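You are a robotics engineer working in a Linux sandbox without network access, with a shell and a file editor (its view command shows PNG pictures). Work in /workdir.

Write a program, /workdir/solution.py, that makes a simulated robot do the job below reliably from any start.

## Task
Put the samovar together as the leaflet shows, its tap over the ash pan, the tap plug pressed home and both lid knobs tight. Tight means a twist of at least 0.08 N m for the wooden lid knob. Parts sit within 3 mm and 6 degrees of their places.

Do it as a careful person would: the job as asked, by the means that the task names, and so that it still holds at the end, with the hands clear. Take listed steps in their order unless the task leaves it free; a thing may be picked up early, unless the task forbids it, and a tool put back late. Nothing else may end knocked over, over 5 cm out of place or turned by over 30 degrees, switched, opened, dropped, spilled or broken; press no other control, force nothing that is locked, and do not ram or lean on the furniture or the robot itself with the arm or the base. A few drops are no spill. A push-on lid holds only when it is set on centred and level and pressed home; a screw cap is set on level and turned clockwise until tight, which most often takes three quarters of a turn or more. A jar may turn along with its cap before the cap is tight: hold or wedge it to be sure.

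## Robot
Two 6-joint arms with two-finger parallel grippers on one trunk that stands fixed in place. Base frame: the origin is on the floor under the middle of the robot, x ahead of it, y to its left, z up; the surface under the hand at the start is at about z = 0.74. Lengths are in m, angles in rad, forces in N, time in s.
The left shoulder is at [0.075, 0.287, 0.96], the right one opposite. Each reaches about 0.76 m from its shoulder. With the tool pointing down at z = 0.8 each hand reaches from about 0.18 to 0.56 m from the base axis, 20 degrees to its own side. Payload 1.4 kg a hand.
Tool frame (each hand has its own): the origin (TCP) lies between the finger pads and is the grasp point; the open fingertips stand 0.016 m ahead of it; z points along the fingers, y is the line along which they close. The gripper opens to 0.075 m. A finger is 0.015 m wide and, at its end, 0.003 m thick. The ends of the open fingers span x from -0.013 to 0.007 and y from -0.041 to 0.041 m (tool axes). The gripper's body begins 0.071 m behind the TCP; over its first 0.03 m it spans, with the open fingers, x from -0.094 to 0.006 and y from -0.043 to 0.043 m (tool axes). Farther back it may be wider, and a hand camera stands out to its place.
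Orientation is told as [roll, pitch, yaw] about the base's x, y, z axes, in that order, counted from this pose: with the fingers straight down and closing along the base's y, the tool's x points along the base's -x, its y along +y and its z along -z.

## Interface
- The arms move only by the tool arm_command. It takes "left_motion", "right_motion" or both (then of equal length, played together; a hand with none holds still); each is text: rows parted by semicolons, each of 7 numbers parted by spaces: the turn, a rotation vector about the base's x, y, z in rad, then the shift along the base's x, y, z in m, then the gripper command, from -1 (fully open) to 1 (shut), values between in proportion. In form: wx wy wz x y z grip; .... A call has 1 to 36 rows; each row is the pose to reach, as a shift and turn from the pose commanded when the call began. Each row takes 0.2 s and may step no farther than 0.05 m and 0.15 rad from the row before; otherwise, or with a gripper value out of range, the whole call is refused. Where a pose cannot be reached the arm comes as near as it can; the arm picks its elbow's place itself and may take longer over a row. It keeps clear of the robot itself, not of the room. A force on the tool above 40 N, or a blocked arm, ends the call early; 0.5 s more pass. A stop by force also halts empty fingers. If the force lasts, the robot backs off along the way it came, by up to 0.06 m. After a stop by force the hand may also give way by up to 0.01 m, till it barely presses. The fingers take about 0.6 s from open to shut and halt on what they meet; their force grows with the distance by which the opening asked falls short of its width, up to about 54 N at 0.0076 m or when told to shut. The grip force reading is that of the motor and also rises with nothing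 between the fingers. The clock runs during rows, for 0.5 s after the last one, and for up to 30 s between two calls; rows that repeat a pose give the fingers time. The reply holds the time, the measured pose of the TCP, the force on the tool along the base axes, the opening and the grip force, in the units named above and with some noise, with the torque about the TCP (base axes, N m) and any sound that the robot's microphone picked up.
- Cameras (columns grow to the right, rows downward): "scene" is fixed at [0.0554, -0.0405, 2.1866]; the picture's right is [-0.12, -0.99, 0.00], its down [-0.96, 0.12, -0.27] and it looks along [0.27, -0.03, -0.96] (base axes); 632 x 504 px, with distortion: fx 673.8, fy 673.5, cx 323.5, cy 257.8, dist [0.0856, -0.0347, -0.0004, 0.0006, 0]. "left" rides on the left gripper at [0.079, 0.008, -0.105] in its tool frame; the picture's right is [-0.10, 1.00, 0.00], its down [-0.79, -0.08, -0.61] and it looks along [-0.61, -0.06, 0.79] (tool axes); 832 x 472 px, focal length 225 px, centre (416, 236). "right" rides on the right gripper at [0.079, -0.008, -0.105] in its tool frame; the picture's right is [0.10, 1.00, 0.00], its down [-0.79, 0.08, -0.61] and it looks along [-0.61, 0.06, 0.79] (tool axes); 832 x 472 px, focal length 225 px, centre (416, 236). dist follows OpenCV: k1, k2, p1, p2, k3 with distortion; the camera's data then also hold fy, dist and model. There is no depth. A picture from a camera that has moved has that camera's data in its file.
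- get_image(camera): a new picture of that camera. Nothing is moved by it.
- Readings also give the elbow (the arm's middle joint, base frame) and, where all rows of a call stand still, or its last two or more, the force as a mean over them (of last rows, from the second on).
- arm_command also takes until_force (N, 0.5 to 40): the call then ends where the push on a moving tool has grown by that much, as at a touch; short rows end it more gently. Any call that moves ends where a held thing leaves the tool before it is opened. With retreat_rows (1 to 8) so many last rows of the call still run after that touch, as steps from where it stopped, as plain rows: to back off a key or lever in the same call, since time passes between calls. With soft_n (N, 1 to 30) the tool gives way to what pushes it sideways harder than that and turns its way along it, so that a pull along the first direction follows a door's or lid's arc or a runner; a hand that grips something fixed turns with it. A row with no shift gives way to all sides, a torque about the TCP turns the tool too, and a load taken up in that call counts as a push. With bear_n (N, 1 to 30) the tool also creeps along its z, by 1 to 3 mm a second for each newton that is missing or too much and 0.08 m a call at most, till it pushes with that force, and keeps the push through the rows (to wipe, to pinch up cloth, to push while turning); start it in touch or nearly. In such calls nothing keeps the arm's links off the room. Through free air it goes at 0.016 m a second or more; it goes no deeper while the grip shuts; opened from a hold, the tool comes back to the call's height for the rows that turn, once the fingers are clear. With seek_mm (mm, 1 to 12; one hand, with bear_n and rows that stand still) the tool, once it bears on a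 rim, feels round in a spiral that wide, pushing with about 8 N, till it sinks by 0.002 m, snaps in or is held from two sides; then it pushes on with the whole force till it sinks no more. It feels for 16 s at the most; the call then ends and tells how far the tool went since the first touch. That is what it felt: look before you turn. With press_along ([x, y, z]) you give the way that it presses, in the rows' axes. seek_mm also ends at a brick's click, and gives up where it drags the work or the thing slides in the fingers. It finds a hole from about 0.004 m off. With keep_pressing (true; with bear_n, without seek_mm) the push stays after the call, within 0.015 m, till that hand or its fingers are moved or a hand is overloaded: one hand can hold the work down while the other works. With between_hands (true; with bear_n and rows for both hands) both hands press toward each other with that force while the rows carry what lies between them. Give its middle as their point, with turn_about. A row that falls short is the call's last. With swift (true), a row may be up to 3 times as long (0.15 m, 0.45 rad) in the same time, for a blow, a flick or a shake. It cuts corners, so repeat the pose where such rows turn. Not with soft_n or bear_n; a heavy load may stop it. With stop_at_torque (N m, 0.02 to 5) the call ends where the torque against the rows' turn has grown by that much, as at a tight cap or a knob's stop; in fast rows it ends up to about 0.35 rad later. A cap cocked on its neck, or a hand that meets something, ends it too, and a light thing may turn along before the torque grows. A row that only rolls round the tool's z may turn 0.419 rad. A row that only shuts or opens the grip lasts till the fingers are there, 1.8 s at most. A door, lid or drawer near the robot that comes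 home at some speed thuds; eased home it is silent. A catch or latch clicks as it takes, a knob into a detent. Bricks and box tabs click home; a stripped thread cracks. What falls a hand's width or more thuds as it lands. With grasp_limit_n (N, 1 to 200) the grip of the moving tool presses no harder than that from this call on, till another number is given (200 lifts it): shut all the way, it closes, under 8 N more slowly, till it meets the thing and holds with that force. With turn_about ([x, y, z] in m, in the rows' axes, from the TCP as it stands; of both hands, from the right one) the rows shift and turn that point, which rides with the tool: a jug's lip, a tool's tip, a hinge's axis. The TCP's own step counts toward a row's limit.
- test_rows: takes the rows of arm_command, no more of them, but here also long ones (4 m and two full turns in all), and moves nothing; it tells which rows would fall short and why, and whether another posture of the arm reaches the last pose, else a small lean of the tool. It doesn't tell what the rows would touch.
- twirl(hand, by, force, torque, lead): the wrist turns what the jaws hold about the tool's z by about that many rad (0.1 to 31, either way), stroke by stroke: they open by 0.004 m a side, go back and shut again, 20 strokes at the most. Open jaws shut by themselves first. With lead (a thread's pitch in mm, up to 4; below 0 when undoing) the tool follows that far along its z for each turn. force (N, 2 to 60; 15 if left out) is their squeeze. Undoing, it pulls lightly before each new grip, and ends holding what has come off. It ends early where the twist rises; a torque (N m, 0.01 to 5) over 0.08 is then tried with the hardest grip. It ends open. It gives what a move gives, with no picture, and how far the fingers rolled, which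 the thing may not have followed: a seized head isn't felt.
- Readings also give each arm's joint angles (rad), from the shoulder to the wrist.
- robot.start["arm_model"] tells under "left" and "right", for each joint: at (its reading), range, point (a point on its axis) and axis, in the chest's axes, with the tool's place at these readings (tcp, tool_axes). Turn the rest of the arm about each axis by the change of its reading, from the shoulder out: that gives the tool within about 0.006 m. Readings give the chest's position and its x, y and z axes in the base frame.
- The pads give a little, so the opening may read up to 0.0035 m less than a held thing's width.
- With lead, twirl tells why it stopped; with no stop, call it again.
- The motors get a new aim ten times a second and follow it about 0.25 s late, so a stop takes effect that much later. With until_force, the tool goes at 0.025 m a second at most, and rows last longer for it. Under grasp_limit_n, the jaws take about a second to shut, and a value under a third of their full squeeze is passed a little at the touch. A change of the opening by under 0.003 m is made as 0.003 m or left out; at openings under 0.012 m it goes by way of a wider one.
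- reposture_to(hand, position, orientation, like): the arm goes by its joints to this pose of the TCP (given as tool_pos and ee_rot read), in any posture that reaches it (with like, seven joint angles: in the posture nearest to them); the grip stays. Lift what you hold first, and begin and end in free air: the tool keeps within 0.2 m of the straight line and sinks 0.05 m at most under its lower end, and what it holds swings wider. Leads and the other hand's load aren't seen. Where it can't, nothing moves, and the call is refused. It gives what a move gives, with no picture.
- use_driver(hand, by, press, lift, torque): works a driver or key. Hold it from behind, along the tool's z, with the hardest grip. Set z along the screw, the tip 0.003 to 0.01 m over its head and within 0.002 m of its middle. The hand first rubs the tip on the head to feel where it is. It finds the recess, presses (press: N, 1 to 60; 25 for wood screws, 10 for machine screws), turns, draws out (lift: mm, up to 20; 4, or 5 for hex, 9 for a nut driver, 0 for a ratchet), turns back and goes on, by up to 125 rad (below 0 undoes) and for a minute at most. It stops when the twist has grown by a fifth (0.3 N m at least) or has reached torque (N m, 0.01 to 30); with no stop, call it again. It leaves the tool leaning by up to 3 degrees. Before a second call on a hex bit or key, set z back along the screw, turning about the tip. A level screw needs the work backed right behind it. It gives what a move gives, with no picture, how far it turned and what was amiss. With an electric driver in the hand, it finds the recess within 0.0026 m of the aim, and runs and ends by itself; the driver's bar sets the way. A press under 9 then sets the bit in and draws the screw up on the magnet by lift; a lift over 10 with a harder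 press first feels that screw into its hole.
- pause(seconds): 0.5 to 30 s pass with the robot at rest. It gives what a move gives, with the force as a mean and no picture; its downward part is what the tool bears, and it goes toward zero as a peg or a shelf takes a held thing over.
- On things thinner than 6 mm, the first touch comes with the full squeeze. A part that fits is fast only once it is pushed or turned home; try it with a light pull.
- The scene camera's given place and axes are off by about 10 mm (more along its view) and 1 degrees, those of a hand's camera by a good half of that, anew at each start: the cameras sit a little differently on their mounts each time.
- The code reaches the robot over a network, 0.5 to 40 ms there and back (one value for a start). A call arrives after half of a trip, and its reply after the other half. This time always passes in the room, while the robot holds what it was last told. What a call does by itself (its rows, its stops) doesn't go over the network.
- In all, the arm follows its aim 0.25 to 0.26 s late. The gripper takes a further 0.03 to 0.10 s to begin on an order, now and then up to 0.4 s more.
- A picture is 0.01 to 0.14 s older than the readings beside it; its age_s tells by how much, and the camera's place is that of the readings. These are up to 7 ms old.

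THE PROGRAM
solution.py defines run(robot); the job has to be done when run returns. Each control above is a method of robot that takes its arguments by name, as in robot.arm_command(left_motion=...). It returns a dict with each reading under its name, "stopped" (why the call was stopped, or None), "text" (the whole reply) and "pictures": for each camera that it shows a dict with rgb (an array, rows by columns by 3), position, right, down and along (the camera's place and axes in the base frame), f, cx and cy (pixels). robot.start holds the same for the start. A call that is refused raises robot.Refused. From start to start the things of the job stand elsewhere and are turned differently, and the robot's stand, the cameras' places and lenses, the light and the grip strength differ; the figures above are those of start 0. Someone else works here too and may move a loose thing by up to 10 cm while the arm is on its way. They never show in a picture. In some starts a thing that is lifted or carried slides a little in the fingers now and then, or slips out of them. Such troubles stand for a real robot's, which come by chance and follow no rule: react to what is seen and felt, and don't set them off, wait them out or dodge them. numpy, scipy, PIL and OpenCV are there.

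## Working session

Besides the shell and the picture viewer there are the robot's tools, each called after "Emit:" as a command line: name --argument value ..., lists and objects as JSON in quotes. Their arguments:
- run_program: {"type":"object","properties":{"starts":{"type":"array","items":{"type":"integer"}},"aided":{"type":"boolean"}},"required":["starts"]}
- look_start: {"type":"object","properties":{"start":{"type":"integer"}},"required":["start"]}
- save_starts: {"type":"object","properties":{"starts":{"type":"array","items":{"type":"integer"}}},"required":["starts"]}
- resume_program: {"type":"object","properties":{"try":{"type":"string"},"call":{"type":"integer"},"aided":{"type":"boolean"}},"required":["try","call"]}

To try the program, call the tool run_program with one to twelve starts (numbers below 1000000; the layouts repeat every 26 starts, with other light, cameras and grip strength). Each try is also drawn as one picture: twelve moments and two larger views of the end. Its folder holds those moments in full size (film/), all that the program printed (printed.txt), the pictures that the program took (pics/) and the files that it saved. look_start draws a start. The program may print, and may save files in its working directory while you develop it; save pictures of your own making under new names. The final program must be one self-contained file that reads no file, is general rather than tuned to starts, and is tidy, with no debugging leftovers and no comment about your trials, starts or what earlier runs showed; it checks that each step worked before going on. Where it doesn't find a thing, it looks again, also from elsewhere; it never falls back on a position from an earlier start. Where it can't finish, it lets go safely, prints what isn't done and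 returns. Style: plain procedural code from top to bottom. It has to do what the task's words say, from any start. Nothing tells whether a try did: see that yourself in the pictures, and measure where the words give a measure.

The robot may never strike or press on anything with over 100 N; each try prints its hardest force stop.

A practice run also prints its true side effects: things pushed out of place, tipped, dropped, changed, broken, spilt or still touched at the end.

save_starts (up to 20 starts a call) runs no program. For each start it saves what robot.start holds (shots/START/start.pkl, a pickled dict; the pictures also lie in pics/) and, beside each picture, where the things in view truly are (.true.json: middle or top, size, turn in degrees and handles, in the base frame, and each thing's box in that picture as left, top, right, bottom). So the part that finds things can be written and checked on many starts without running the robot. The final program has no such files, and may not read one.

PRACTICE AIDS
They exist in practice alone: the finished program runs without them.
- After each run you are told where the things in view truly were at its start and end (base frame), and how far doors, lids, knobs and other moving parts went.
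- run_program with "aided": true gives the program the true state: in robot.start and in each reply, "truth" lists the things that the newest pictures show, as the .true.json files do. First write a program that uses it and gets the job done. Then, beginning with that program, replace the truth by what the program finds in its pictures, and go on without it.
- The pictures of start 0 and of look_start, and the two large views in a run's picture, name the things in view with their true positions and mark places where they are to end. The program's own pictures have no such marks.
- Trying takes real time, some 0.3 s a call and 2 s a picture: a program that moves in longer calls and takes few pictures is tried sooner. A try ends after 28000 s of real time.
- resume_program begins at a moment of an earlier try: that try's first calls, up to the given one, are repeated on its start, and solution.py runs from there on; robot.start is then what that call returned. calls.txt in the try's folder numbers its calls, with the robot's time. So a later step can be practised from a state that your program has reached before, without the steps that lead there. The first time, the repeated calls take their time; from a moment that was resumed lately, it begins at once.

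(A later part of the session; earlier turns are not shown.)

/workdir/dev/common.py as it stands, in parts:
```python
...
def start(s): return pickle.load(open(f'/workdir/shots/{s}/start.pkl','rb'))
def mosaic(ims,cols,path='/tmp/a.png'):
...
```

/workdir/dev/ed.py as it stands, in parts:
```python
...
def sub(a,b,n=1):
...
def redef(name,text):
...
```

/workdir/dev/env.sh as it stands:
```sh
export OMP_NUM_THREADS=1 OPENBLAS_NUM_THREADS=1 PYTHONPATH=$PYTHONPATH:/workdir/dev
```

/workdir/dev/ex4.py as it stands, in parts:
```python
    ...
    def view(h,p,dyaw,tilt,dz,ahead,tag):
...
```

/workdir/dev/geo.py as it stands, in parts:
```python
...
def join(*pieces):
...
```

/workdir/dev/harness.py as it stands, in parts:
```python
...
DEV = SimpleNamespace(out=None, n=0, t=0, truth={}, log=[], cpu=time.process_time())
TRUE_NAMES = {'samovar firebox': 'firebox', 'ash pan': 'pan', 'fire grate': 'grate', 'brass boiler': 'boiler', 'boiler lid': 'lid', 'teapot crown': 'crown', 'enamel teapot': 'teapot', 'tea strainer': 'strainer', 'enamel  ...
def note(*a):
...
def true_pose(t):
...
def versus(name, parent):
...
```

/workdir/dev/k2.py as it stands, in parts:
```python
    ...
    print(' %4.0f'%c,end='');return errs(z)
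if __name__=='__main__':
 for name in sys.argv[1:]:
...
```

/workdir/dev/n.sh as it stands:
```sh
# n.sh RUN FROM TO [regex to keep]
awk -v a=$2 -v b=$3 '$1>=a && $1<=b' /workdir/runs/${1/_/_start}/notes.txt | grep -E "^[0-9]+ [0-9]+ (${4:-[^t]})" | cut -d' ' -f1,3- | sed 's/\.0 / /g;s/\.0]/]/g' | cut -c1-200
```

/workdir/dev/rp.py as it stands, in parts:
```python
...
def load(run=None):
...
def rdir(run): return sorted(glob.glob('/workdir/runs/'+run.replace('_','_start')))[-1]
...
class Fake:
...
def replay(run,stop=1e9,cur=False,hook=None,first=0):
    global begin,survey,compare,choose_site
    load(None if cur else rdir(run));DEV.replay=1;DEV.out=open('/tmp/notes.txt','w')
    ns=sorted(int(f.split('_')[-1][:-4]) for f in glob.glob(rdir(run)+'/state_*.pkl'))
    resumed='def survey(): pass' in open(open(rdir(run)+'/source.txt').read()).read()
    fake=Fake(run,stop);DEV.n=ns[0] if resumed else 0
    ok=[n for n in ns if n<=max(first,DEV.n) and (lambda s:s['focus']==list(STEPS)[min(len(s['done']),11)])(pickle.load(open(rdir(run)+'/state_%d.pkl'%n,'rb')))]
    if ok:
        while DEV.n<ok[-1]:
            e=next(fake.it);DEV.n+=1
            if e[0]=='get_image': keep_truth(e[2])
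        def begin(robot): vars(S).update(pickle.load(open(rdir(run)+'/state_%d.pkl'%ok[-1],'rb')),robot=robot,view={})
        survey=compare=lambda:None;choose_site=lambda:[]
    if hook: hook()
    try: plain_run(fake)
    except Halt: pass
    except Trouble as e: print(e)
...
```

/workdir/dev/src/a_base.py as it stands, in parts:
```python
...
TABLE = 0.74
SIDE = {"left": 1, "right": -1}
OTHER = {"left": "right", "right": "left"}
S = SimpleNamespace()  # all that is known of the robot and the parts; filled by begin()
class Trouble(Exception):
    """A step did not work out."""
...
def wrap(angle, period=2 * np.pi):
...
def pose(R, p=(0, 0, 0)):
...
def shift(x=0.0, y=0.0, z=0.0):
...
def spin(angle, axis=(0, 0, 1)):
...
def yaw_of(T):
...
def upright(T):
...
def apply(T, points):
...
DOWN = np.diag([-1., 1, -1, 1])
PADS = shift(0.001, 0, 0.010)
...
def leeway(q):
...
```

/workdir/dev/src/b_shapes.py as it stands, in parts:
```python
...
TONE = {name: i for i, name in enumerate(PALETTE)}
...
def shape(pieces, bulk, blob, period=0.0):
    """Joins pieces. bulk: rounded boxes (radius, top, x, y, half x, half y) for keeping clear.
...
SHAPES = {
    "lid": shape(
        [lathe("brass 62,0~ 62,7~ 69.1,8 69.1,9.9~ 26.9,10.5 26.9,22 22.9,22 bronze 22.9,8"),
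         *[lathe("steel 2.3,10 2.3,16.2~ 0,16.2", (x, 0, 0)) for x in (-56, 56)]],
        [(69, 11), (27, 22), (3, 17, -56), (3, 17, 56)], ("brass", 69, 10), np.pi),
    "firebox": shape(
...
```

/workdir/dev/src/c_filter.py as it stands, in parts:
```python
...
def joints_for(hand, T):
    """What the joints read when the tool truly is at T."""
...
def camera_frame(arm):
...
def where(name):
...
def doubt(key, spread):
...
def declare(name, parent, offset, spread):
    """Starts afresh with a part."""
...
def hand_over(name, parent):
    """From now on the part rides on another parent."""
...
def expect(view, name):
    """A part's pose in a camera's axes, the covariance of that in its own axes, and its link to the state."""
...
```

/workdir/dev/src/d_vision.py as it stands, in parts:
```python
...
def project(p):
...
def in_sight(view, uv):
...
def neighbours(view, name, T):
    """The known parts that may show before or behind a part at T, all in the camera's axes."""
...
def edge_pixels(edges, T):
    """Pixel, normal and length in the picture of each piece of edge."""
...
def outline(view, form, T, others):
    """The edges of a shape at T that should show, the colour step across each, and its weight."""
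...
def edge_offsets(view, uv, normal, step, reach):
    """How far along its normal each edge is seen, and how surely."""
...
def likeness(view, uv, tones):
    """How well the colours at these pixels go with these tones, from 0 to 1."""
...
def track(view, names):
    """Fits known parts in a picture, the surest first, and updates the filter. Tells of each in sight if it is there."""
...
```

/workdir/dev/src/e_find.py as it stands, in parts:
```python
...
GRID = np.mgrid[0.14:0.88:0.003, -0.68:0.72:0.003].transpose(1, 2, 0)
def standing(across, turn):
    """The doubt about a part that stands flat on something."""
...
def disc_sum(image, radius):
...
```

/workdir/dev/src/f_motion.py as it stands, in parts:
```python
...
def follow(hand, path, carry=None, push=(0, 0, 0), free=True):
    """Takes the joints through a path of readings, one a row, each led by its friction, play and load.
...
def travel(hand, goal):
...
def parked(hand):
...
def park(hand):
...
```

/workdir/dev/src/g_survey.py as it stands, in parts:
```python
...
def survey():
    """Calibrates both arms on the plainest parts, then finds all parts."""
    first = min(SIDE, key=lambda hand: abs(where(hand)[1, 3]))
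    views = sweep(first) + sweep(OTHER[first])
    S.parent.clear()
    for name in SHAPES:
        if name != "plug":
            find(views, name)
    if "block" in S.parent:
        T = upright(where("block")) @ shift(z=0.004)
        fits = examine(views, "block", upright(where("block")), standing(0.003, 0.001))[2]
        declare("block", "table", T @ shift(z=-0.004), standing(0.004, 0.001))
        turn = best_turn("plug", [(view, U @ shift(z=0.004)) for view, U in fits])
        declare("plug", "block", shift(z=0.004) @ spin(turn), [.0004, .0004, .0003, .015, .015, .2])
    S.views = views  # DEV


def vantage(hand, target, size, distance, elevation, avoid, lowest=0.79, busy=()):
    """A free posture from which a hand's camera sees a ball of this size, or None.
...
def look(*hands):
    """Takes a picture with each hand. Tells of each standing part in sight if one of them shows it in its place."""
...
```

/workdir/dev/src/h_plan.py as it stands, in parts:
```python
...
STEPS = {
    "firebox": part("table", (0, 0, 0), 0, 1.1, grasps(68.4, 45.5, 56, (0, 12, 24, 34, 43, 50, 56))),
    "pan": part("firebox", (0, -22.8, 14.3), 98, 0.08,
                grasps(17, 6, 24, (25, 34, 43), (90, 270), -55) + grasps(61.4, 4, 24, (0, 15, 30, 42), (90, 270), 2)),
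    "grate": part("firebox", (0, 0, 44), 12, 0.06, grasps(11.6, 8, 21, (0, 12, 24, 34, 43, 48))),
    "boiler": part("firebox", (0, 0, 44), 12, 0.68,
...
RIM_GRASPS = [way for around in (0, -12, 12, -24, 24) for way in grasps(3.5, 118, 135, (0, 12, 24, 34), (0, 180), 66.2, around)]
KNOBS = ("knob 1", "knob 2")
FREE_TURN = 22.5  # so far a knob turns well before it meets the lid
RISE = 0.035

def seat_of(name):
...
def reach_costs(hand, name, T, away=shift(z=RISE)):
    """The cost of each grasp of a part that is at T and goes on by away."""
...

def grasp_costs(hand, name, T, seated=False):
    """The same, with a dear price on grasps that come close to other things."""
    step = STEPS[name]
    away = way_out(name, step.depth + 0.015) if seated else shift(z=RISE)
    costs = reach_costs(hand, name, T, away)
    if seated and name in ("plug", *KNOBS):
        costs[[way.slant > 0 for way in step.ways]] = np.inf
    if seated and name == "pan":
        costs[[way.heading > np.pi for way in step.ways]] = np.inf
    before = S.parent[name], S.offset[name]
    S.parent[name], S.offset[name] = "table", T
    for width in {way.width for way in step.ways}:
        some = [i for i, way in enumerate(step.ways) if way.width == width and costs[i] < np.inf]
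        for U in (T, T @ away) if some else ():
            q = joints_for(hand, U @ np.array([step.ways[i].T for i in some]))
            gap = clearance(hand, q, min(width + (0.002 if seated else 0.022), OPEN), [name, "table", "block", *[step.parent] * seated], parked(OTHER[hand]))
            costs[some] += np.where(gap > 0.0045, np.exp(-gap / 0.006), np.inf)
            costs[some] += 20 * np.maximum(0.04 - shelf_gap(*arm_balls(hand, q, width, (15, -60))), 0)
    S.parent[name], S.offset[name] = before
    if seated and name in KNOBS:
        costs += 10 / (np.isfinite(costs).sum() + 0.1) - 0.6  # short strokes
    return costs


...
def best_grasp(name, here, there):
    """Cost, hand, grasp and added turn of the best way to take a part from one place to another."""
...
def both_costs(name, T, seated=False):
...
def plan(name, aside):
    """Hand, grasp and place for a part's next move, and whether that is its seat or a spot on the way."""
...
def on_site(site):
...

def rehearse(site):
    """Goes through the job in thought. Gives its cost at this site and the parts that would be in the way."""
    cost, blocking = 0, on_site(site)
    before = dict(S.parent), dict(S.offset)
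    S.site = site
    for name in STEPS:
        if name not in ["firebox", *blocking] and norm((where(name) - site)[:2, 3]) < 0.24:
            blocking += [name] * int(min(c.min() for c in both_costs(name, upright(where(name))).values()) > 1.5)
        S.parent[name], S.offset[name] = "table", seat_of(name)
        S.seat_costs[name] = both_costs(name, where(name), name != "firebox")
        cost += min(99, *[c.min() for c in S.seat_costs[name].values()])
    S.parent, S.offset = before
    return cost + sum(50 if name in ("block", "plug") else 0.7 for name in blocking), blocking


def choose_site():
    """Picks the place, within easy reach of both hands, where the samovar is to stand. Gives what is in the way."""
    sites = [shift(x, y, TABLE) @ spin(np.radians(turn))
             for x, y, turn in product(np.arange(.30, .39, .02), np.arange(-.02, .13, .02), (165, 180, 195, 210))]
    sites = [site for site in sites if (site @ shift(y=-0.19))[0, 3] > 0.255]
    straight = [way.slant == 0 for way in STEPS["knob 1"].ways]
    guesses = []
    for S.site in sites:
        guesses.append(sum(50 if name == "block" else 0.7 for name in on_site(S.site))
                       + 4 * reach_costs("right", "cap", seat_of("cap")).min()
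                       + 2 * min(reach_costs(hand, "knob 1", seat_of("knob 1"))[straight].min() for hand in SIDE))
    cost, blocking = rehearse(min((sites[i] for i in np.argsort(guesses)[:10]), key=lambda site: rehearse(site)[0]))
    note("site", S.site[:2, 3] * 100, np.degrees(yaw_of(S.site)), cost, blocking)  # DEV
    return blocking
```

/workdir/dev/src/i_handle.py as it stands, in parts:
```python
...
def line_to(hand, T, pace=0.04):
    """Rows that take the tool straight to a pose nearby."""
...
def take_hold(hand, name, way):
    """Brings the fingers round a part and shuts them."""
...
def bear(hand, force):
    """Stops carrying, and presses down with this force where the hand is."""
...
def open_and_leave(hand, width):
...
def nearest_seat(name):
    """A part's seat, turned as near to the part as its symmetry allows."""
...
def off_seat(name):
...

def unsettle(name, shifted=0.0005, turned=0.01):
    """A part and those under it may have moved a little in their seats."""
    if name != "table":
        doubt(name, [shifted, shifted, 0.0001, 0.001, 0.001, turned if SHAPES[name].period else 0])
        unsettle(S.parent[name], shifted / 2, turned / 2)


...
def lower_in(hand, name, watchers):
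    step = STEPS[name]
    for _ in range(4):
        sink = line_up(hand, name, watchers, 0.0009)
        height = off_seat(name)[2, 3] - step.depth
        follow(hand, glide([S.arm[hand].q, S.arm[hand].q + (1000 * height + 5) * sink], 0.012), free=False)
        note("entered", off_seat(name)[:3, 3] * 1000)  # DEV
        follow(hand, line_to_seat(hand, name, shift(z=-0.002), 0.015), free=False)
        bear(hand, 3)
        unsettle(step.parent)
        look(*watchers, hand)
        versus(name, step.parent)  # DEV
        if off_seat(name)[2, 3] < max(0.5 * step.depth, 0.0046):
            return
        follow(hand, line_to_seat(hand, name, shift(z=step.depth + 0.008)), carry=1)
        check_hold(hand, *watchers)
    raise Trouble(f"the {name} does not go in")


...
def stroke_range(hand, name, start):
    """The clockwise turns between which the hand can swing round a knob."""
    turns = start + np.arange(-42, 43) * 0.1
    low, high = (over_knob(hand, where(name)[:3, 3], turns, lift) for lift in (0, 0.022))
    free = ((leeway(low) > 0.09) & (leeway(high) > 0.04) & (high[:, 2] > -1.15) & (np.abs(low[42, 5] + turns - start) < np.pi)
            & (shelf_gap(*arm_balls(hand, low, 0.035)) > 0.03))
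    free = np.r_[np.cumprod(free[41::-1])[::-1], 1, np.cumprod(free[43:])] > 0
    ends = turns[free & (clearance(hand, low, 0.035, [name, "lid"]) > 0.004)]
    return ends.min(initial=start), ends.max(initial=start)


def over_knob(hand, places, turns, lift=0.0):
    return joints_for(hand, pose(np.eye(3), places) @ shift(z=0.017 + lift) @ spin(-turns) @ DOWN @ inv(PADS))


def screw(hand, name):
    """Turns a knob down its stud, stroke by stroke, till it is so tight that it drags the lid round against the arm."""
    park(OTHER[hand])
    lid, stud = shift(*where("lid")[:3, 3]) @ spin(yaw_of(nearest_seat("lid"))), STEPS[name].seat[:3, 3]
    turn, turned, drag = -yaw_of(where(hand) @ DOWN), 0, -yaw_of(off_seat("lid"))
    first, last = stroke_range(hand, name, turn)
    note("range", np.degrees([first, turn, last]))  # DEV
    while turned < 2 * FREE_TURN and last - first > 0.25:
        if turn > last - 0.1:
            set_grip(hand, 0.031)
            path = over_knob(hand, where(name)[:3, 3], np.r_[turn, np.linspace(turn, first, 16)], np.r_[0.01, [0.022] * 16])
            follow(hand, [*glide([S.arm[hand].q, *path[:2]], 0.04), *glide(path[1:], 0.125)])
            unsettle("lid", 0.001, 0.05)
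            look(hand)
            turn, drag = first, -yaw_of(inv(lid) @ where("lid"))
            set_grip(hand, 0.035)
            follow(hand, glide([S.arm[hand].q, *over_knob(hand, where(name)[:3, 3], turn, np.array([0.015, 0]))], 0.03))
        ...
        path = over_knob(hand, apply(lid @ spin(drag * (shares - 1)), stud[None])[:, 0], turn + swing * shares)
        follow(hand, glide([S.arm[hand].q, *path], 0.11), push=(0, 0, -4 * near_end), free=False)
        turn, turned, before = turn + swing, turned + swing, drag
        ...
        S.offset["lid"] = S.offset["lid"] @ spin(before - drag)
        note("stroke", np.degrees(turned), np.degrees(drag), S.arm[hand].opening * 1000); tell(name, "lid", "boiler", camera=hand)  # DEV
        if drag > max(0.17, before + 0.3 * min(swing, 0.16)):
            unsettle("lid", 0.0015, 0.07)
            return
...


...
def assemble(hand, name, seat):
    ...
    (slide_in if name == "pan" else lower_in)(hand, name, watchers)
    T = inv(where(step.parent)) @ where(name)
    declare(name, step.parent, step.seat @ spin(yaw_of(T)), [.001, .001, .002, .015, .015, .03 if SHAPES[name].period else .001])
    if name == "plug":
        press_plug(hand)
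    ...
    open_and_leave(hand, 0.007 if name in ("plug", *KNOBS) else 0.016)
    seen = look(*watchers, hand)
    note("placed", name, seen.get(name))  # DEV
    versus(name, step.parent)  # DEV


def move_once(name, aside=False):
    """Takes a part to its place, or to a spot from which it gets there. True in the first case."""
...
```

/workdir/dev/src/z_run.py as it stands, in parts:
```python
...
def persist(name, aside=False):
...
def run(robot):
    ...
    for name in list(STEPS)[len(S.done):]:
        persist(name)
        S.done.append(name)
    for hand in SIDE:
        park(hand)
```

```bash
cd /workdir/dev; . env.sh; cat > e1.py <<'E'
from ed import *
sub('''    if seated and name in KNOBS:
        costs += 10 / (np.isfinite(costs).sum() + 0.1) - 0.6  # short strokes
    return costs
''','''    return costs + (stroke_cost(hand, name, T) if seated else 0)
''')
redef('over_knob','')
sub('def grasp_costs(','''def over_knob(hand, places, turns, lift=0.0):
    """Postures with the hand upright over a knob, turned clockwise by so much."""
    return joints_for(hand, pose(np.eye(3), places) @ shift(z=0.018 + lift) @ spin(-turns) @ DOWN @ inv(PADS))


def stroke_cost(hand, name, T):
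    """The cost of screwing a knob on at T, which is high where the wrist cannot swing through its middle."""
    if name not in KNOBS:
        return 0
    q = over_knob(hand, T[:3, 3], np.arange(0, 2 * np.pi, 0.1), 0.021)
    return 3 * np.abs(q[leeway(q) > 0.07, 5]).min(initial=9)


def grasp_costs(''')
sub('0.022] * 16','0.021] * 16')
sub('for lift in (0, 0.022)','for lift in (0, 0.021)')
sub("push=(0, 0, -4 * near_end)","push=(0, 0, -3.5 if near_end else -1.5)")
sub("if drag > max(0.17, before + 0.3 * min(swing, 0.16)):","if drag > max(0.17, before + 0.03) or path[-1, 5] - S.arm[hand].q[5] > 0.03:")
sub('''np.degrees(drag), S.arm[hand].opening * 1000)''','''np.degrees(drag), (path[-1, 5] - S.arm[hand].q[5]) * 1000, DEV.last[hand + "_wrist_torque"][2])''')
redef('rehearse','''
def carry_cost(here, there):
    """A rough cost of a step from each hand's costs at both ends, with a price on passing the part over."""
    return min(99, *[here[a].min() + there[b].min() + 1.5 * (a != b) for a, b in product(SIDE, SIDE)])


def rehearse(site, here):
    """Goes through the job in thought. Gives its cost at this site and the parts that would be in the way."""
    cost, blocking = 0, on_site(site)
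    before = dict(S.parent), dict(S.offset)
    S.site = site
    for name in STEPS:
        if name not in ["firebox", *blocking] and norm((where(name) - site)[:2, 3]) < 0.24:
            blocking += [name] * int(min(c.min() for c in both_costs(name, upright(where(name))).values()) > 1.8)
        S.parent[name], S.offset[name] = "table", seat_of(name)
        S.seat_costs[name] = both_costs(name, where(name), name != "firebox")
        cost += carry_cost(here[name], S.seat_costs[name])
    S.parent, S.offset = before
    return cost + sum(50 if name in ("block", "plug") else 1 for name in blocking), blocking
''')
redef('choose_site','''
def choose_site():
    """Picks the place, within easy reach of both hands, where the samovar is to stand. Gives what is in the way."""
    sites = [shift(x, y, TABLE) @ spin(np.radians(turn))
             for x, y, turn in product(np.arange(.28, .37, .02), np.arange(-.1, .13, .02), (150, 165, 180, 195))]
    sites = [site for site in sites if (site @ shift(y=-0.19))[0, 3] > 0.275]
    here = {name: {hand: reach_costs(hand, name, upright(where(name))) for hand in SIDE} for name in STEPS}
    guesses = []
    for S.site in sites:
        guesses.append(sum(50 if name == "block" else 1 for name in on_site(S.site)))
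        for name in STEPS:
            there = {hand: reach_costs(hand, name, seat_of(name)) + stroke_cost(hand, name, seat_of(name)) for hand in SIDE}
            guesses[-1] += carry_cost(here[name], there)
    cost, blocking = rehearse(min((sites[i] for i in np.argsort(guesses)[:10]), key=lambda site: rehearse(site, here)[0]), here)
    note("site", S.site[:2, 3] * 100, np.degrees(yaw_of(S.site)), cost, blocking)  # DEV
    return blocking
''')
E
python e1.py; ls; cat > dry.py <<'E'
"""plans every layout from the truth, without the robot"""
exec(open('rp.py').read());load()
import json
def setup(s):
    DEV.out=open('/tmp/notes%d.txt'%os.getpid(),'w');DEV.replay=1
    begin(SimpleNamespace(start=pickle.load(open('/workdir/shots/%d/start.pkl'%s,'rb'))))
    seen={}
    for k in s,s+26:
      for f in glob.glob('/workdir/shots/%d/pics/*.true.json'%k):
        d=json.load(open(f))
        for t in d['things'] if isinstance(d,dict) else d:
            if t['name'] in TRUE_NAMES: seen[t['name'],tuple(np.round(t['centre'],2))]=t
    for t in seen.values():
        n=TRUE_NAMES[t['name']]
        if n=='knob': n='knob 2' if 'knob 1' in S.parent and norm(where('knob 1')-true_pose(t))>.02 else 'knob 1'
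        declare(n,'table',true_pose(t),standing(.001,.01))
    for h in SIDE: S.arm[h].q=parked(h)
    return [n for n in SHAPES if n not in S.parent]
if __name__=='__main__':
  for s in map(int,sys.argv[1:]):
    m=setup(s)
    if m: print(s,'unknown',m);continue
    t0=time.time();out=[]
    try:
        bl=choose_site();t1=time.time()-t0
        for name,aside in [(n,True) for n in bl]+[(n,False) for n in STEPS]:
            S.failed=[]
            for _ in range(3):
                hand,way,place,final=plan(name,aside);declare(name,'table',place,standing(.001,.01))
                c=float(open(DEV.out.name).read().split('\n')[-2].replace('knob ','knob').split()[4])
                out.append('%s%s%s%s'%(name[:4] if name[0]!='k' else 'k'+name[-1],hand[0].upper(),'' if final else '>',' %.0f!'%c if c>6.5 else ''))
                if final or aside: break
            if not aside: S.done.append(name)
    except Trouble as e: out.append(str(e))
    print(s,(S.site[:2,3]*100).round().astype(int),round(np.degrees(yaw_of(S.site)))%360,len(out),' '.join(out),'%.0f/%.0fs'%(t1,time.time()-t0),flush=True)
E
(python dry.py $(seq 0 12) > /tmp/d1.txt 2>&1 &); python dry.py $(seq 13 25) > /tmp/d2.txt 2>&1; sleep 20; cat /tmp/d1.txt /tmp/d2.txt
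```

```text
G.pkl
OB.pkl
V.pkl
ba0.py
ba1.py
ba2.py
bal.py
build.py
common.py
e1.py
ed.py
env.sh
ex1.py
ex2.py
ex3.py
ex4.py
exbase.py
g0.py
geo.py
h1.py
hand.pkl
harness.py
j1.py
j2.py
j3.py
j4.py
k1.py
k2.py
kin0.py
lib0.py
mid.sh
mv.py
n.sh
off1.py
old
par.json
res.sh
rp.py
sc.py
shapes.py
sim0.py
src
t1.py
t2.py
t3.py
t4.py
t5.py
v1.py
v2.py
0 [28 10] 180 8 k1L> k2L> fireL panL> panL gratL boilL no hand can bring the plug to its place 9/10s
1 [28  8] 180 15 panL> k1L> fireL panL gratL boilL> boilL plugL lidR k1L k2L crowL teapR straL capR 9/12s
2 [28 -4] 165 16 panL> crowR> fireL panL gratL boilL> boilL plugL lidR k1L> k1R k2L crowR teapR straR capR 10/13s
3 [28 12] 180 14 panL> k2L> fireL panL gratL boilL plugL lidR k1L k2L crowL teapR straL capR 10/11s
4 [ 28 -10] 180 17 panL> k1R> k2R> straR> fireR panL gratL boilL plugL lidR k1R k2R crowR teapR> teapR straR capR 9/11s
5 [28  6] 180 13 panL> fireL panL gratL boilL plugL lidR k1L k2L crowL teapR straR capL 8/9s
6 [28  6] 180 14 panR> crowL> fireR panL gratL boilL plugL lidR k1L k2L crowL teapR straL capL 8/9s
7 [28  6] 180 14 panL> k2L> fireL panL gratL boilL plugL lidR k1L k2L crowL teapR straR capR 9/10s
8 [28 -8] 165 14 fireR panL> panL gratL boilL plugL lidR k1R k2L> k2R crowR teapR straL capR 10/11s
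9 [28  6] 180 14 panR> fireR panL gratL boilL plugL lidR k1L k2L crowR teapR> teapL straR capR 9/12s
10 [28 -6] 165 14 panL> straR> fireL panL gratL boilL plugL lidR k1R k2R crowL teapR straR capR 9/10s
11 [28 10] 180 13 panL> fireL panL gratL boilL plugL lidR k1L k2L crowR teapR straL capR 10/11s
12 [28  6] 180 6 fireL panL gratL boilL> boilR no hand can bring the plug to its place 10/11s
13 [28 -4] 165 16 panL> crowR> fireL panL gratL boilL plugL lidR k1L> k1R k2L crowR teapR> teapR straR capR 9/11s
14 [28  6] 180 13 crowL> fireR panL gratL boilL plugL lidR k1L k2L crowL teapR straR capR 9/10s
15 [28  8] 180 14 panL> k1L> fireR panL gratL boilL plugL lidR k1L k2L crowL teapR straR capR 9/10s
16 [28 -6] 180 17 crowR> fireL> fireR panL> panL gratL boilL plugL lidR k1L> k1R k2L> k2R crowR teapR straR capR 10/13s
17 [28  8] 180 14 straL> fireL panL gratL boilL plugL lidR k1L k2L> k2L crowR teapR straL capL 10/11s
18 [28 -4] 165 14 panL> fireL panL gratL boilL plugL lidR k1L> k1R k2L crowR teapR straR capR 8/10s
19 [28  8] 180 16 k2L> fireR panL> panL gratL boilL> boilL plugL lidR k1L> k1L k2L crowL teapR straR capR 9/10s
20 [28 10] 180 14 panL> capR> fireL panL gratL boilL plugL lidR k1L k2L crowL teapR straR capL 9/10s
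21 [28  8] 180 14 panL> fireL panL gratL boilL plugL lidR k1L k2L> k2L crowL teapR straL capL 10/11s
22 [28  6] 180 15 panL> crowL> fireL panL gratL boilL> boilL plugL lidR k1L k2L crowL teapR straL capR 9/11s
23 [34 12] 195 14 straL> fireL panL> panL gratL boilL plugL lidR k1L k2L crowL teapR straL capR 10/11s
24 [30 10] 180 15 panL> crowR> k1R> fireL panL gratL boilL plugL lidR k1L k2L crowL teapR straR capL 10/11s
25 [28 10] 180 15 k1L> k2L> fireR panL gratL boilL> boilL plugL lidR k1L k2L crowL teapR straR capR 10/12s
```

```bash
cd /workdir/dev; . env.sh; cat > /tmp/a.py <<'E'
import sys;sys.argv=['x']
exec(open('dry.py').read())
for s in 0,12:
    setup(s);print(where('plug')[:3,3]*1000,where('block')[:3,3]*1000,np.degrees(yaw_of(where('plug'))));print(both_costs('plug',where('plug')));choose_site();print(S.seat_costs['plug'])
E
python /tmp/a.py
```

```text
[392.0 201.0 744.0] [392.0 201.0 740.0] -119.0
{'left': array([0.3, 0.6, 0.9, 1.8, inf, inf, 0.2, 0.4, 0.6, 0.9, 1.2, 1.5]), 'right': array([inf, inf, inf, inf, inf, inf, inf, inf, inf, 1.6, 0.6, 0.7])}
{'left': array([inf, inf, inf, inf, inf, inf, 0.4, inf, inf, inf, inf, inf]), 'right': array([inf, inf, inf, inf, inf, inf, inf, inf, inf, inf, inf, inf])}
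[560.0 308.0 744.0] [560.0 308.0 740.0] -128.0
{'left': array([inf, inf, inf, inf, inf, inf, inf, 0.7, 0.5, 0.7, 0.9, 1.1]), 'right': array([inf, inf, inf, inf, inf, inf, inf, inf, inf, inf, inf, inf])}
{'left': array([inf, inf, inf, inf, inf, inf, 0.5, inf, inf, inf, inf, inf]), 'right': array([inf, inf, inf, inf, inf, inf, inf, inf, inf, inf, inf, inf])}
```

```bash
cd /workdir/dev; . env.sh; cat > e1.py <<'E'
from ed import *
sub('''    if seated and name in ("plug", *KNOBS):
        costs[[way.slant > 0 for way in step.ways]] = np.inf
''','''    if seated and name in ("plug", *KNOBS):
        costs += [5 * way.slant if way.slant < (0.4 if name == "plug" else 0.1) else np.inf for way in step.ways]
''')
redef('rehearse','''
def rehearse(site, here):
    """Goes through the job in thought. Gives its cost at this site and the parts that would be in the way."""
    cost, blocking = 0, on_site(site)
    before = dict(S.parent), dict(S.offset)
    S.site = site
    for name in STEPS:
        near = name not in ["firebox", *blocking] and norm((where(name) - site)[:2, 3]) < 0.26
        taking = both_costs(name, upright(where(name))) if near else here[name]
        blocking += [name] * int(near and min(costs.min() for costs in taking.values()) > 1.8)
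        S.parent[name], S.offset[name] = "table", seat_of(name)
        S.seat_costs[name] = both_costs(name, where(name), name != "firebox")
        cost += carry_cost(here[name], S.seat_costs[name])
        if name == "plug":
            cost += min(best_grasp(name, taking, S.seat_costs[name])[0], 50)
    S.parent, S.offset = before
    return cost + sum(50 if name in ("block", "plug") else 1 for name in blocking), blocking
''')
sub('''def move_once(''','''def true_up(name):
    """Turns a part back in its seat where it has been dragged round."""
    for _ in range(3):
        note("askew", name, np.degrees(yaw_of(off_seat(name)))); versus(name, STEPS[name].parent)  # DEV
        if abs(yaw_of(off_seat(name))) < 0.045:
            return
        costs = [both_costs(name, T, True) for T in (where(name), nearest_seat(name))]
        total = np.array([costs[0][hand] + costs[1][hand] for hand in SIDE])
        if total.min() == np.inf:
            break
        hand, way = list(SIDE)[total.min(1).argmin()], STEPS[name].ways[total.min(0).argmin()]
        park(OTHER[hand])
        take_hold(hand, name, way)
        hand_over(name, hand)
        for _ in range(4):
            follow(hand, line_to(hand, where(name) @ spin(-yaw_of(off_seat(name))) @ inv(S.offset[name]), 0.03), carry=0, free=False)
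            unsettle(STEPS[name].parent, 0.001, 0.04)
            doubt(name, standing(0.001, 0.03))
            look(hand)
            track(S.view[hand], [name])
            if abs(yaw_of(off_seat(name))) < 0.02:
                break
        set_in_seat(name)
        bear(hand, 0)
        open_and_leave(hand, 0.014)
        look(hand)
    raise Trouble(f"the {name} stays askew")


def move_once(''')
sub('''    T = inv(where(step.parent)) @ where(name)
    declare(name, step.parent, step.seat @ spin(yaw_of(T)), [.001, .001, .002, .015, .015, .03 if SHAPES[name].period else .001])
''','''    set_in_seat(name)
''')
sub('def unsettle(','''def set_in_seat(name):
    step = STEPS[name]
    turn = yaw_of(inv(where(step.parent)) @ where(name))
    declare(name, step.parent, step.seat @ spin(turn), [.001, .001, .002, .015, .015, .03 if SHAPES[name].period else .001])


def unsettle(''')
E
python e1.py; python dry.py 0 12; grep -n "def seat_of" -A6 src/h_plan.py
```

```text
0 [28 -8] 150 15 panL> crowR> fireL panL gratL boilL plugL lidR k1L> k1R k2R crowR teapR straR capR 9/10s
12 [28  6] 180 13 fireL panL gratL boilL> boilR plugL lidR k1L k2L crowL teapR straR capR 9/11s
41:def seat_of(name):
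42-    if name == "firebox":
43-        return S.site
44-    parent = STEPS[name].parent
45-    return (where(parent) if parent in S.done else seat_of(parent)) @ STEPS[name].seat
46-
47-
```

```bash
cd /workdir/dev; . env.sh; cat > e1.py <<'E'
from ed import *
sub('''    turn = yaw_of(inv(where(step.parent)) @ where(name))
    declare''','''    turn = wrap(yaw_of(inv(where(step.parent)) @ where(name)), SHAPES[name].period or 1e-6)
    declare''')
redef('best_turn','''
def best_turn(name, fits, turns=None):
    """The turn about its own axis with which a part, and any knobs on it, go best with these pictures and poses."""
    period = SHAPES[name].period
    if turns is None:
        turns = np.arange(0, period, np.pi / 2 if name == "firebox" else period / 72)
    marks = {name: np.eye(4), **{knob: S.offset[knob] for knob in KNOBS if S.parent.get(knob) == name}}
    evidence = np.zeros(len(turns))
    for (view, T), (mark, offset) in product(fits, marks.items()):
        others = neighbours(view, mark, T @ offset)
        for i, U in enumerate(T @ spin(turns) @ offset):
            edges, step, weight = outline(view, SHAPES[mark], U, others)
            uv, normal, _ = edge_pixels(edges, U)
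            evidence[i] += (edge_offsets(view, uv, normal, step, 1.0)[1] - np.where(step.any(1), 0.25, 0.1)) @ weight
    note("turn", name, np.degrees(turns[evidence.argmax()]), evidence.max() - evidence[np.abs(turns).argmin()], np.sort(evidence[(evidence >= np.roll(evidence, 1)) & (evidence >= np.roll(evidence, -1))] - evidence.max())[::-1][1:4])  # DEV
    return wrap(turns[(evidence - np.abs(wrap(turns, period))).argmax()], period)
''')
sub('def true_up(','''def look_over(name):
    """Looks at the samovar, at the height of a part, from its front and its back. Tells which parts are seen in place."""
    target = apply(where(name), SHAPES[name].middle)[0]
    for hand in sorted(SIDE, key=lambda hand: norm(where(hand)[:3, 3] - target)):
        goal = vantage(hand, target, 0.075, 0.24, 0.55, [target + S.site[:3, 0]])
        travel(hand, parked(hand) if goal is None else goal)
    unsettle(name, 0.001)
    seen = look(*SIDE)
    for other in [other for other in TURNABLE if other in S.done] or ["firebox"] * (name == "firebox"):
        turn = best_turn(other, [(view, expect(view, other)[0]) for view in S.view.values()],
                         None if other == "firebox" else np.radians(np.arange(-40, 41)))
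        S.offset[other] = S.offset[other] @ spin(turn)
        doubt(other, standing(0, 0.015))
    for view in S.view.values():
        seen.update({other: True for other, there in track(view, S.done).items() if there})
    note("seen", seen)  # DEV
    for other in S.done[1:]: versus(other, STEPS[other].parent)  # DEV
    return seen


def true_up(''')
sub('KNOBS = ("knob 1", "knob 2")\n','KNOBS = ("knob 1", "knob 2")\nTURNABLE = ("boiler", "lid", "teapot")\n')
sub('''        for _ in range(4):
            follow(hand, line_to(hand, where(name) @ spin(-yaw_of(off_seat(name))) @ inv(S.offset[name]), 0.03), carry=0, free=False)
            unsettle(STEPS[name].parent, 0.001, 0.04)
            doubt(name, standing(0.001, 0.03))
            look(hand)
            track(S.view[hand], [name])
            if abs(yaw_of(off_seat(name))) < 0.02:
                break
        set_in_seat(name)
        bear(hand, 0)
        open_and_leave(hand, 0.014)
        look(hand)
''','''        for _ in range(3):
            turn = -yaw_of(off_seat(name))
            if abs(turn) > 0.015:
                path = line_to(hand, where(name) @ spin(turn + 0.012 * np.sign(turn)) @ inv(S.offset[name]), 0.03)
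                follow(hand, path, carry=0, free=False)
        set_in_seat(name)
        bear(hand, 0)
        open_and_leave(hand, 0.014)
        look_over(name)
''')
sub('''    seen = look(*watchers, hand)
    note("placed", name, seen.get(name))  # DEV
    versus(name, step.parent)  # DEV
''','''    look(*watchers, hand)
    note("placed", name)  # DEV
    versus(name, step.parent)  # DEV
''')
sub('''        persist(name)
        S.done.append(name)
''','''        persist(name)
        S.done.append(name)
        if name in ("firebox", "knob 2", "teapot", "cap"):
            look_over("lid" if name == "knob 2" else name)
            for other in reversed(TURNABLE):
                if other in S.done:
                    true_up(other)
''')
E
python e1.py; python build.py
```

```text
1839 lines
```

Emit:
run_program --starts '[5,14]' --aided true

```text
start 5: the program ran to its end; ended at 224 s after 101 calls; force stops 0; side effects: none; picture: runs/022_start5/film.png
truly, at the start (base frame, m): samovar firebox middle [0.513, 0.044, 0.768], turned 4.0 degrees; ash pan middle [0.387, 0.243, 0.752], turned 141.0 degrees; fire grate middle [0.579, 0.508, 0.75], turned 32.0 degrees; brass boiler middle [0.625, 0.283, 0.826], turned -20.0 degrees; boiler lid middle [0.487, -0.173, 0.751], turned -27.0 degrees; teapot crown middle [0.318, -0.079, 0.759], turned 167.0 degrees; enamel teapot middle [0.541, -0.392, 0.778], turned 162.0 degrees; tea strainer middle [0.345, -0.286, 0.756], turned 180.0 degrees; enamel teapot lid middle [0.303, -0.204, 0.754], turned 145.0 degrees; tap plug middle [0.407, 0.417, 0.769], turned -101.0 degrees; wooden lid knob middle [0.333, 0.394, 0.751], turned -47.0 degrees; wooden lid knob middle [0.283, 0.317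, 0.751], turned -56.0 degrees; key block middle [0.407, 0.417, 0.748], turned -101.0 degrees
truly, at the end (base frame, m): samovar firebox middle [0.287, 0.06, 0.763], turned -180.0 degrees; ash pan middle [0.44, 0.26, 0.752], turned 180.0 degrees; brass boiler middle [0.625, 0.283, 0.826], turned -20.0 degrees; boiler lid middle [0.487, -0.173, 0.751], turned -27.0 degrees; teapot crown middle [0.318, -0.079, 0.759], turned 167.0 degrees; enamel teapot middle [0.541, -0.392, 0.778], turned 162.0 degrees; tea strainer middle [0.345, -0.286, 0.756], turned 180.0 degrees; enamel teapot lid middle [0.303, -0.204, 0.754], turned 145.0 degrees; tap plug middle [0.407, 0.417, 0.769], turned -101.0 degrees; wooden lid knob middle [0.333, 0.394, 0.751], turned -47.0 degrees; wooden lid knob middle [0.283, 0.317, 0.751], turned -56.0 degrees; key block middle [0.407, 0.417, 0.748], turned -101.0 degrees
gauge [-12.4 0.3 -1.8] median 2.4 teapot(7mm 0deg) strainer(4mm 0deg) missing []
the firebox is not where it was put
the firebox is not where it was
the firebox is not where it was
the firebox is not where it was
the firebox is not where it was
TROUBLE the firebox could not be placed
calls 101 time 224.0 cpu 30

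start 14: the program ran to its end; ended at 113 s after 60 calls; force stops 0; side effects: sam firebox is still touched; picture: runs/022_start14/film.png
truly, at the start (base frame, m): samovar firebox middle [0.522, -0.014, 0.768], turned 14.0 degrees; ash pan middle [0.396, 0.169, 0.752], turned -85.0 degrees; fire grate middle [0.453, 0.433, 0.75], turned -99.0 degrees; brass boiler middle [0.618, 0.226, 0.826], turned -61.0 degrees; boiler lid middle [0.531, -0.179, 0.751], turned -86.0 degrees; teapot crown middle [0.39, 0.027, 0.759], turned -51.0 degrees; enamel teapot middle [0.554, -0.371, 0.778], turned -112.0 degrees; tea strainer middle [0.37, -0.376, 0.756], turned 167.0 degrees; enamel teapot lid middle [0.378, -0.155, 0.754], turned -26.0 degrees; tap plug middle [0.437, 0.319, 0.769], turned -96.0 degrees; wooden lid knob middle [0.311, 0.317, 0.751], turned -164.0 degrees; wooden lid knob middle [0.363, 0.261, 0.751], turned 89.0 degrees; key block middle [0.437, 0.319, 0.748], turned -96.0 degrees
truly, at the end (base frame, m): samovar firebox middle [0.521, -0.014, 0.768], turned 14.0 degrees; ash pan middle [0.396, 0.169, 0.752], turned -85.0 degrees; fire grate middle [0.453, 0.433, 0.75], turned -99.0 degrees; brass boiler middle [0.618, 0.226, 0.826], turned -61.0 degrees; boiler lid middle [0.531, -0.179, 0.751], turned -86.0 degrees; teapot crown middle [0.39, 0.027, 0.759], turned -51.0 degrees; enamel teapot middle [0.554, -0.371, 0.778], turned -112.0 degrees; tea strainer middle [0.37, -0.376, 0.756], turned 167.0 degrees; enamel teapot lid middle [0.437, -0.299, 0.754], turned -41.0 degrees; tap plug middle [0.437, 0.319, 0.769], turned -96.0 degrees; wooden lid knob middle [0.311, 0.317, 0.751], turned -164.0 degrees; wooden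 lid knob middle [0.363, 0.261, 0.751], turned 89.0 degrees; key block middle [0.437, 0.319, 0.748], turned -96.0 degrees; samovar leaflet middle [0.812, -0.268, 0.873], turned -86.0 degrees
gauge [-9.2 1.8 0.3] median 0.9 teapot(7mm 0deg) missing []
the fingers missed the firebox
TROUBLE the fingers missed the firebox
calls 60 time 112.8 cpu 26
```

```bash
cd /workdir/dev; . env.sh; ./n.sh 022_5 48 75 'plan|follow|hold|grip|down|slide|REPLY|track fire|steer'; echo; ./n.sh 022_14 48 75 'plan|follow|hold|grip|down|slide|REPLY|track fire|steer'
```

```text
48 follow left 5 [2 -2 1 1 -3 -1] [1 1 1 -1 -1 1] 0.08
49 track firebox True 0.71 0.98 0.92 1298.59 1.04 [0.3 -0.8 0.4 -0.2 -2 0.3]
49 steer left [0.6 0.4 1.1] [0.1 -0.2 0.2] 0.68
50 follow left 4 [0 -4 6 -8 1 0] [1 1 1 -1 -1 -1] 0.08
51 track firebox True 0.70 0.97 0.90 1261.90 0.98 [-0.5 0.1 -0.4 0.7 0.5 -0.1]
51 steer left [0.2 -0.4 0.1] [-0.2 -0.2 -0] 0.36
52 grip firebox 65.60 68.40 54.70
53 track firebox True 0.71 0.97 0.88 1208.28 0.49 [0.1 -0.3 0.2 0.1 -1.5 -2.1]
54 follow left 7 [-1 -9 -15 22 -5 -4] [1 -1 -1 1 -1 1] 1.10
55 slide firebox 0.72 0.72 0.00
55 hold firebox 65.60 [0.2 -0.1 -0.1] [0 -0.2 0] tilt 0.21 z 26.08 mass 1.17
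56 follow left 33 [-0 -3 -3 11 -16 -1] [-1 -1 1 -1 1 1] 1.17
57 slide firebox 0.62 0.62 0.00
57 hold firebox 65.60 [0.2 -0.2 -0.1] [-0 -0.2 0] tilt 1.05 z 31.22 mass 1.23
58 follow left 4 [2 -3 2 -0 -9 -1] [-1 1 1 -1 -1 -1] 1.23
58 steer left [1.8 1.9 0.6] [0.3 -0.4 0.1] 0.64
59 follow left 6 [1 7 1 -12 -0 1] [-1 1 1 -1 1 -1] 1.27
59 down firebox -0.03 0.62
60 follow left 3 [0 0 0 2 -2 0] [-0.6 0.6 0.6 -0.6 0.6 -0.4] 1.27
62 follow left 5 [-0 -1 1 -6 9 0] [1 -1 -1 1 -1 1] 1.27
63 track firebox False 0.54 0.96 0.95 1274.44 4.66 [2.9 -1.9 -3.2 -0.3 18.6 -9.7]
64 follow left 9 [-1 -0 10 -11 10 -2] [1 -1 -1 1 -1 1] 1.26
65 follow left 22 [-1 3 3 -3 8 -5] [-1 -1 1 1 -1 -1] 1.26
66 track firebox False 0.55 0.94 1.00 888.86 5.13 [3.8 -1.8 -1.4 -0.8 21.6 -0.9]
67 follow left 25 [2 -4 4 -8 5 1] [1 1 -1 -1 1 1] 1.29
68 follow right 19 [-1 1 -4 10 2 -2] [1 1 -1 -1 -1 -1] 0.00
69 track firebox False 0.56 0.96 1.00 858.32 6.52 [0.7 -1.4 -3.7 0 34.8 23.5]
69 plan firebox -0.93 left 0.00 True [28 6] [-39 24 28 36 3 -83] [-45 33 14 41 3 0]
70 REPLY test_rows None ['every row is in reach']
71 REPLY test_rows None ['left hand would fall short: row 1 (row 1: the arm would meet the other arm; short by 0.038 m and 0.14 rad; no clear posture reaches the last pose from here; it does with the 
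72 follow right 19 [-0 2 -4 -1 1 -1] [-1 -1 1 1 1 1] 0.00
73 follow left 20 [-1 6 -5 2 -2 2] [-1 1 1 -1 1 -1] 1.29
74 track firebox False 0.49 0.99 0.98 1121.04 5.30 [0.5 1.6 -3.3 19.9 8.2 -2.8]
75 follow left 9 [-4 4 -5 -1 -0 -2] [1 -1 -1 1 -1 1] 1.30

48 follow right 13 [-1 8 -10 2 -5 -4] [1 1 -1 1 1 1] 0.03
49 track firebox True 0.67 0.97 0.97 1153.33 1.04 [-0.4 -1.8 0.8 -1.2 -3.6 -1]
50 follow right 4 [-0 -9 -4 1 -2 5] [-1 1 1 -1 -1 -1] 0.03
51 track firebox True 0.61 0.97 1.00 1126.64 2.39 [-1.3 -0.6 -1.6 -3.4 2.4 0.1]
51 steer right [0.8 1.4 3.7] [0.5 -0.5 -0.3] 1.85
52 follow right 7 [0 -2 -12 11 -3 -3] [-0.6 1 0.6 -0.6 -1 1] 0.03
52 steer right [0.7 1.1 4.1] [0.1 -0.1 0.2] 1.70
53 follow right 7 [1 -5 -2 0 6 5] [-0.6 1 -0.1 -0.2 -1 -1] 0.03
53 steer right [1.9 1 3.8] [-0 -0.6 -0.4] 2.15
54 follow right 7 [0 -14 7 10 2 0] [-0.6 1 -0.5 -1 1 -0.3] 0.03
55 follow right 3 [-1 2 4 -5 -5 4] [1 1 1 -1 1 1] 0.03
56 track firebox True 0.58 0.98 0.98 1061.41 1.32 [0.2 0.5 0.8 0.2 -0.8 1.1]
56 steer right [-0.3 0.8 -1.4] [0.3 0.2 -0.1] 1.10
57 follow right 7 [2 0 1 -5 -4 1] [0.6 0.6 1 -1 -1 0.6] 0.03
57 steer right [-0.1 2 0.1] [0.4 0 0.1] 1.38
58 follow right 7 [0 2 -2 -7 -13 0] [0.6 0.4 0.6 -1 -1 0.3] 0.03
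58 steer right [0.4 2.9 -0.2] [0.6 0 0.1] 2.06
59 follow right 7 [0 0 0 -8 -12 0] [0.5 0.2 0.4 -1 -1 0.2] 0.03
60 grip firebox 65.40 68.40 56.80
```

View /workdir/runs/022_start5/film.png

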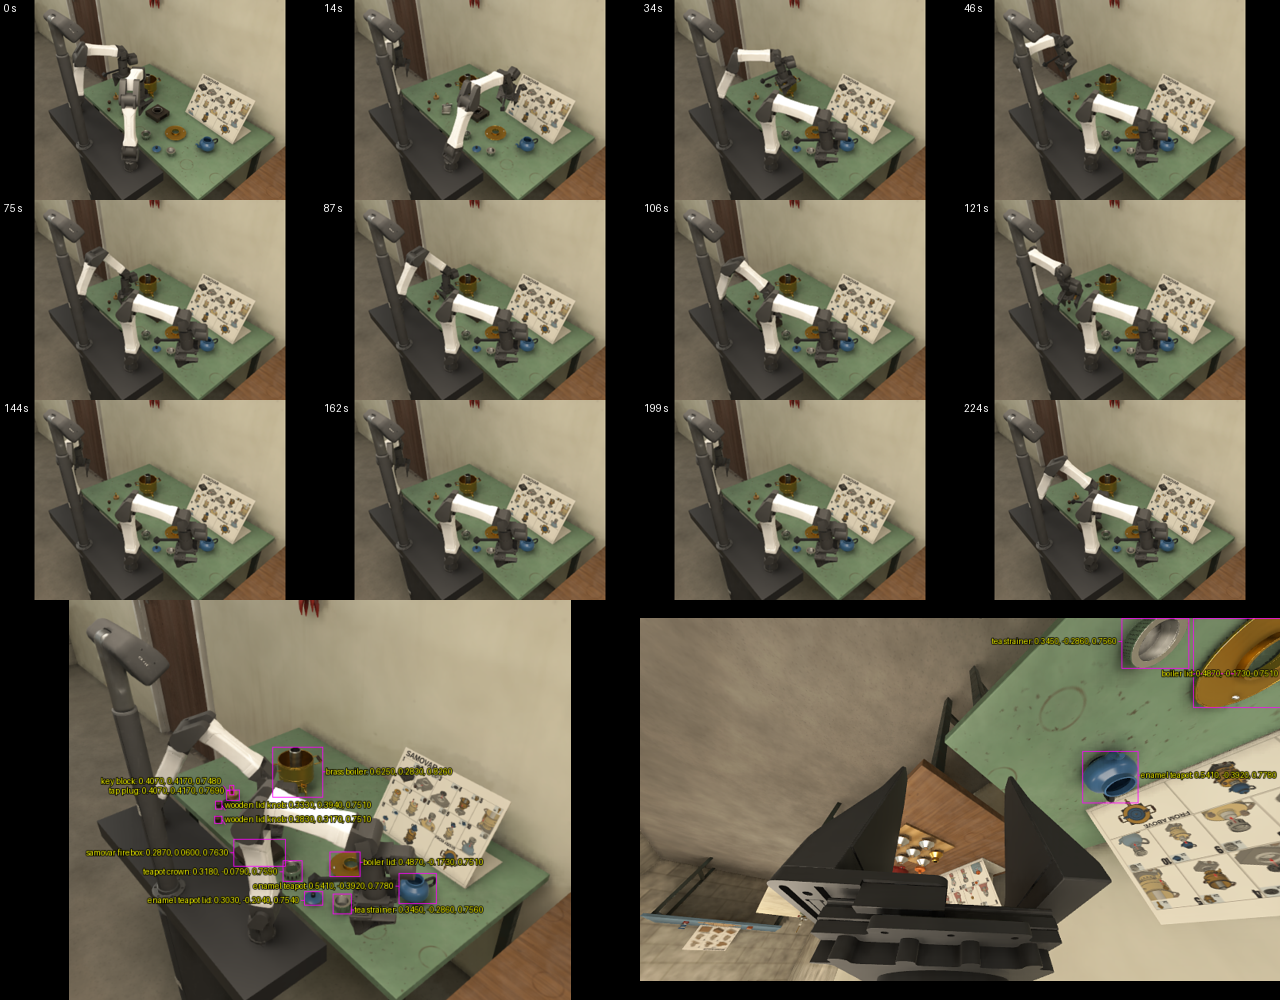

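```bash
cd /workdir/dev; . env.sh; cat > e1.py <<'E'
from ed import *
redef('blobs','''
def tone_map(views, tone, height):
    """How much each place of the grid, at this height over the table, shows a tone, and how well it is seen."""
    total, weight = np.zeros((2, *GRID.shape[:2]), np.float32)
    for view in views:
        p = apply(inv(camera_frame(view.arm)[0]), np.insert(GRID, 2, TABLE + height / 1000, 2))
        uv = project(p)
        sharpness = in_sight(view, uv) / np.maximum(np.einsum("...i,...i", p, p), 0.08) ** 2
        total += sharpness * likeness(view, uv, TONE[tone])
        weight += sharpness
    return total / (weight + 0.5), weight / (weight + 0.5)


def find_edge(views):
    """The table's near edge as x = a + b y. Where it does not show, the parts nearest to the robot mark it."""
    green, seen = tone_map(views, "table", 0)
    gain = np.cumsum((green - 0.4 * seen - 0.01)[::-1], 0)[::-1]
    lines = np.mgrid[0.14:0.32:0.002, -0.25:0.25:0.005].reshape(2, -1).T
    places = np.array([[1, where(name)[1, 3], where(name)[0, 3]] for name in S.parent])
    lines = lines[(lines @ places[:, :2].T < places[:, 2] - 0.01).all(1)]
    columns = np.flatnonzero(np.abs(GRID[0, :, 1]) < 0.5)
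    rows = (lines[:, :1] + lines[:, 1:] * GRID[0, columns, 1] - GRID[0, 0, 0]) / 0.003
    return lines[gain[np.maximum(rows.round().astype(int), 0), columns].sum(1).argmax()]


def edge_gap(points):
    """How far each set of points keeps from the table's near edge."""
    return (points[..., 0] - S.edge[0] - S.edge[1] * points[..., 1]).min(-1)


def blobs(views, tone, radius, height):
    """Places on the table with a patch of this tone and size, the likeliest first."""
    patch = tone_map(views, tone, height)[0]
    inner, outer = (disc_sum(patch, r) for r in (radius, 1.35 * radius + 6))
    score = (inner - 0.8 * (outer - inner)) / (np.pi * radius ** 2 / 9)
    peaks = (score == cv2.dilate(score, np.ones((11, 11)))) & (score > 0.12)
    return GRID[peaks][np.argsort(-score[peaks])]
''')
E
python e1.py; cat > /tmp/a.py <<'E'
exec(open('rp.py').read())
ims=[]
for r in ['022_5','022_14','016_0','016_2','016_3','016_4']:
    R=rdir(r);load(R);DEV.replay=1;DEV.out=open('/tmp/notes.txt','w');begin(Fake(r,1e9));survey();old=dict(vars(S));load();vars(S).update(old)
    g,w=tone_map(S.views,'table',0);e=find_edge(S.views);print(r,e*1000)
    im=np.uint8(np.stack([w*80,g*255,w*80],-1));
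    for j in range(0,im.shape[1],4):
        i=int(round((e[0]+e[1]*GRID[0,j,1]-.14)/.003))
        if i>=0: im[i,j]=255,0,0
    ims.append(im[::-1,::-1])
mosaic(ims,2)
E
python /tmp/a.py
```

```text
022_5 [236.0 0.0]
022_14 [238.0 0.0]
016_0 [196.0 0.0]
016_2 [184.0 -10.0]
016_3 [194.0 5.0]
016_4 [190.0 20.0]
```

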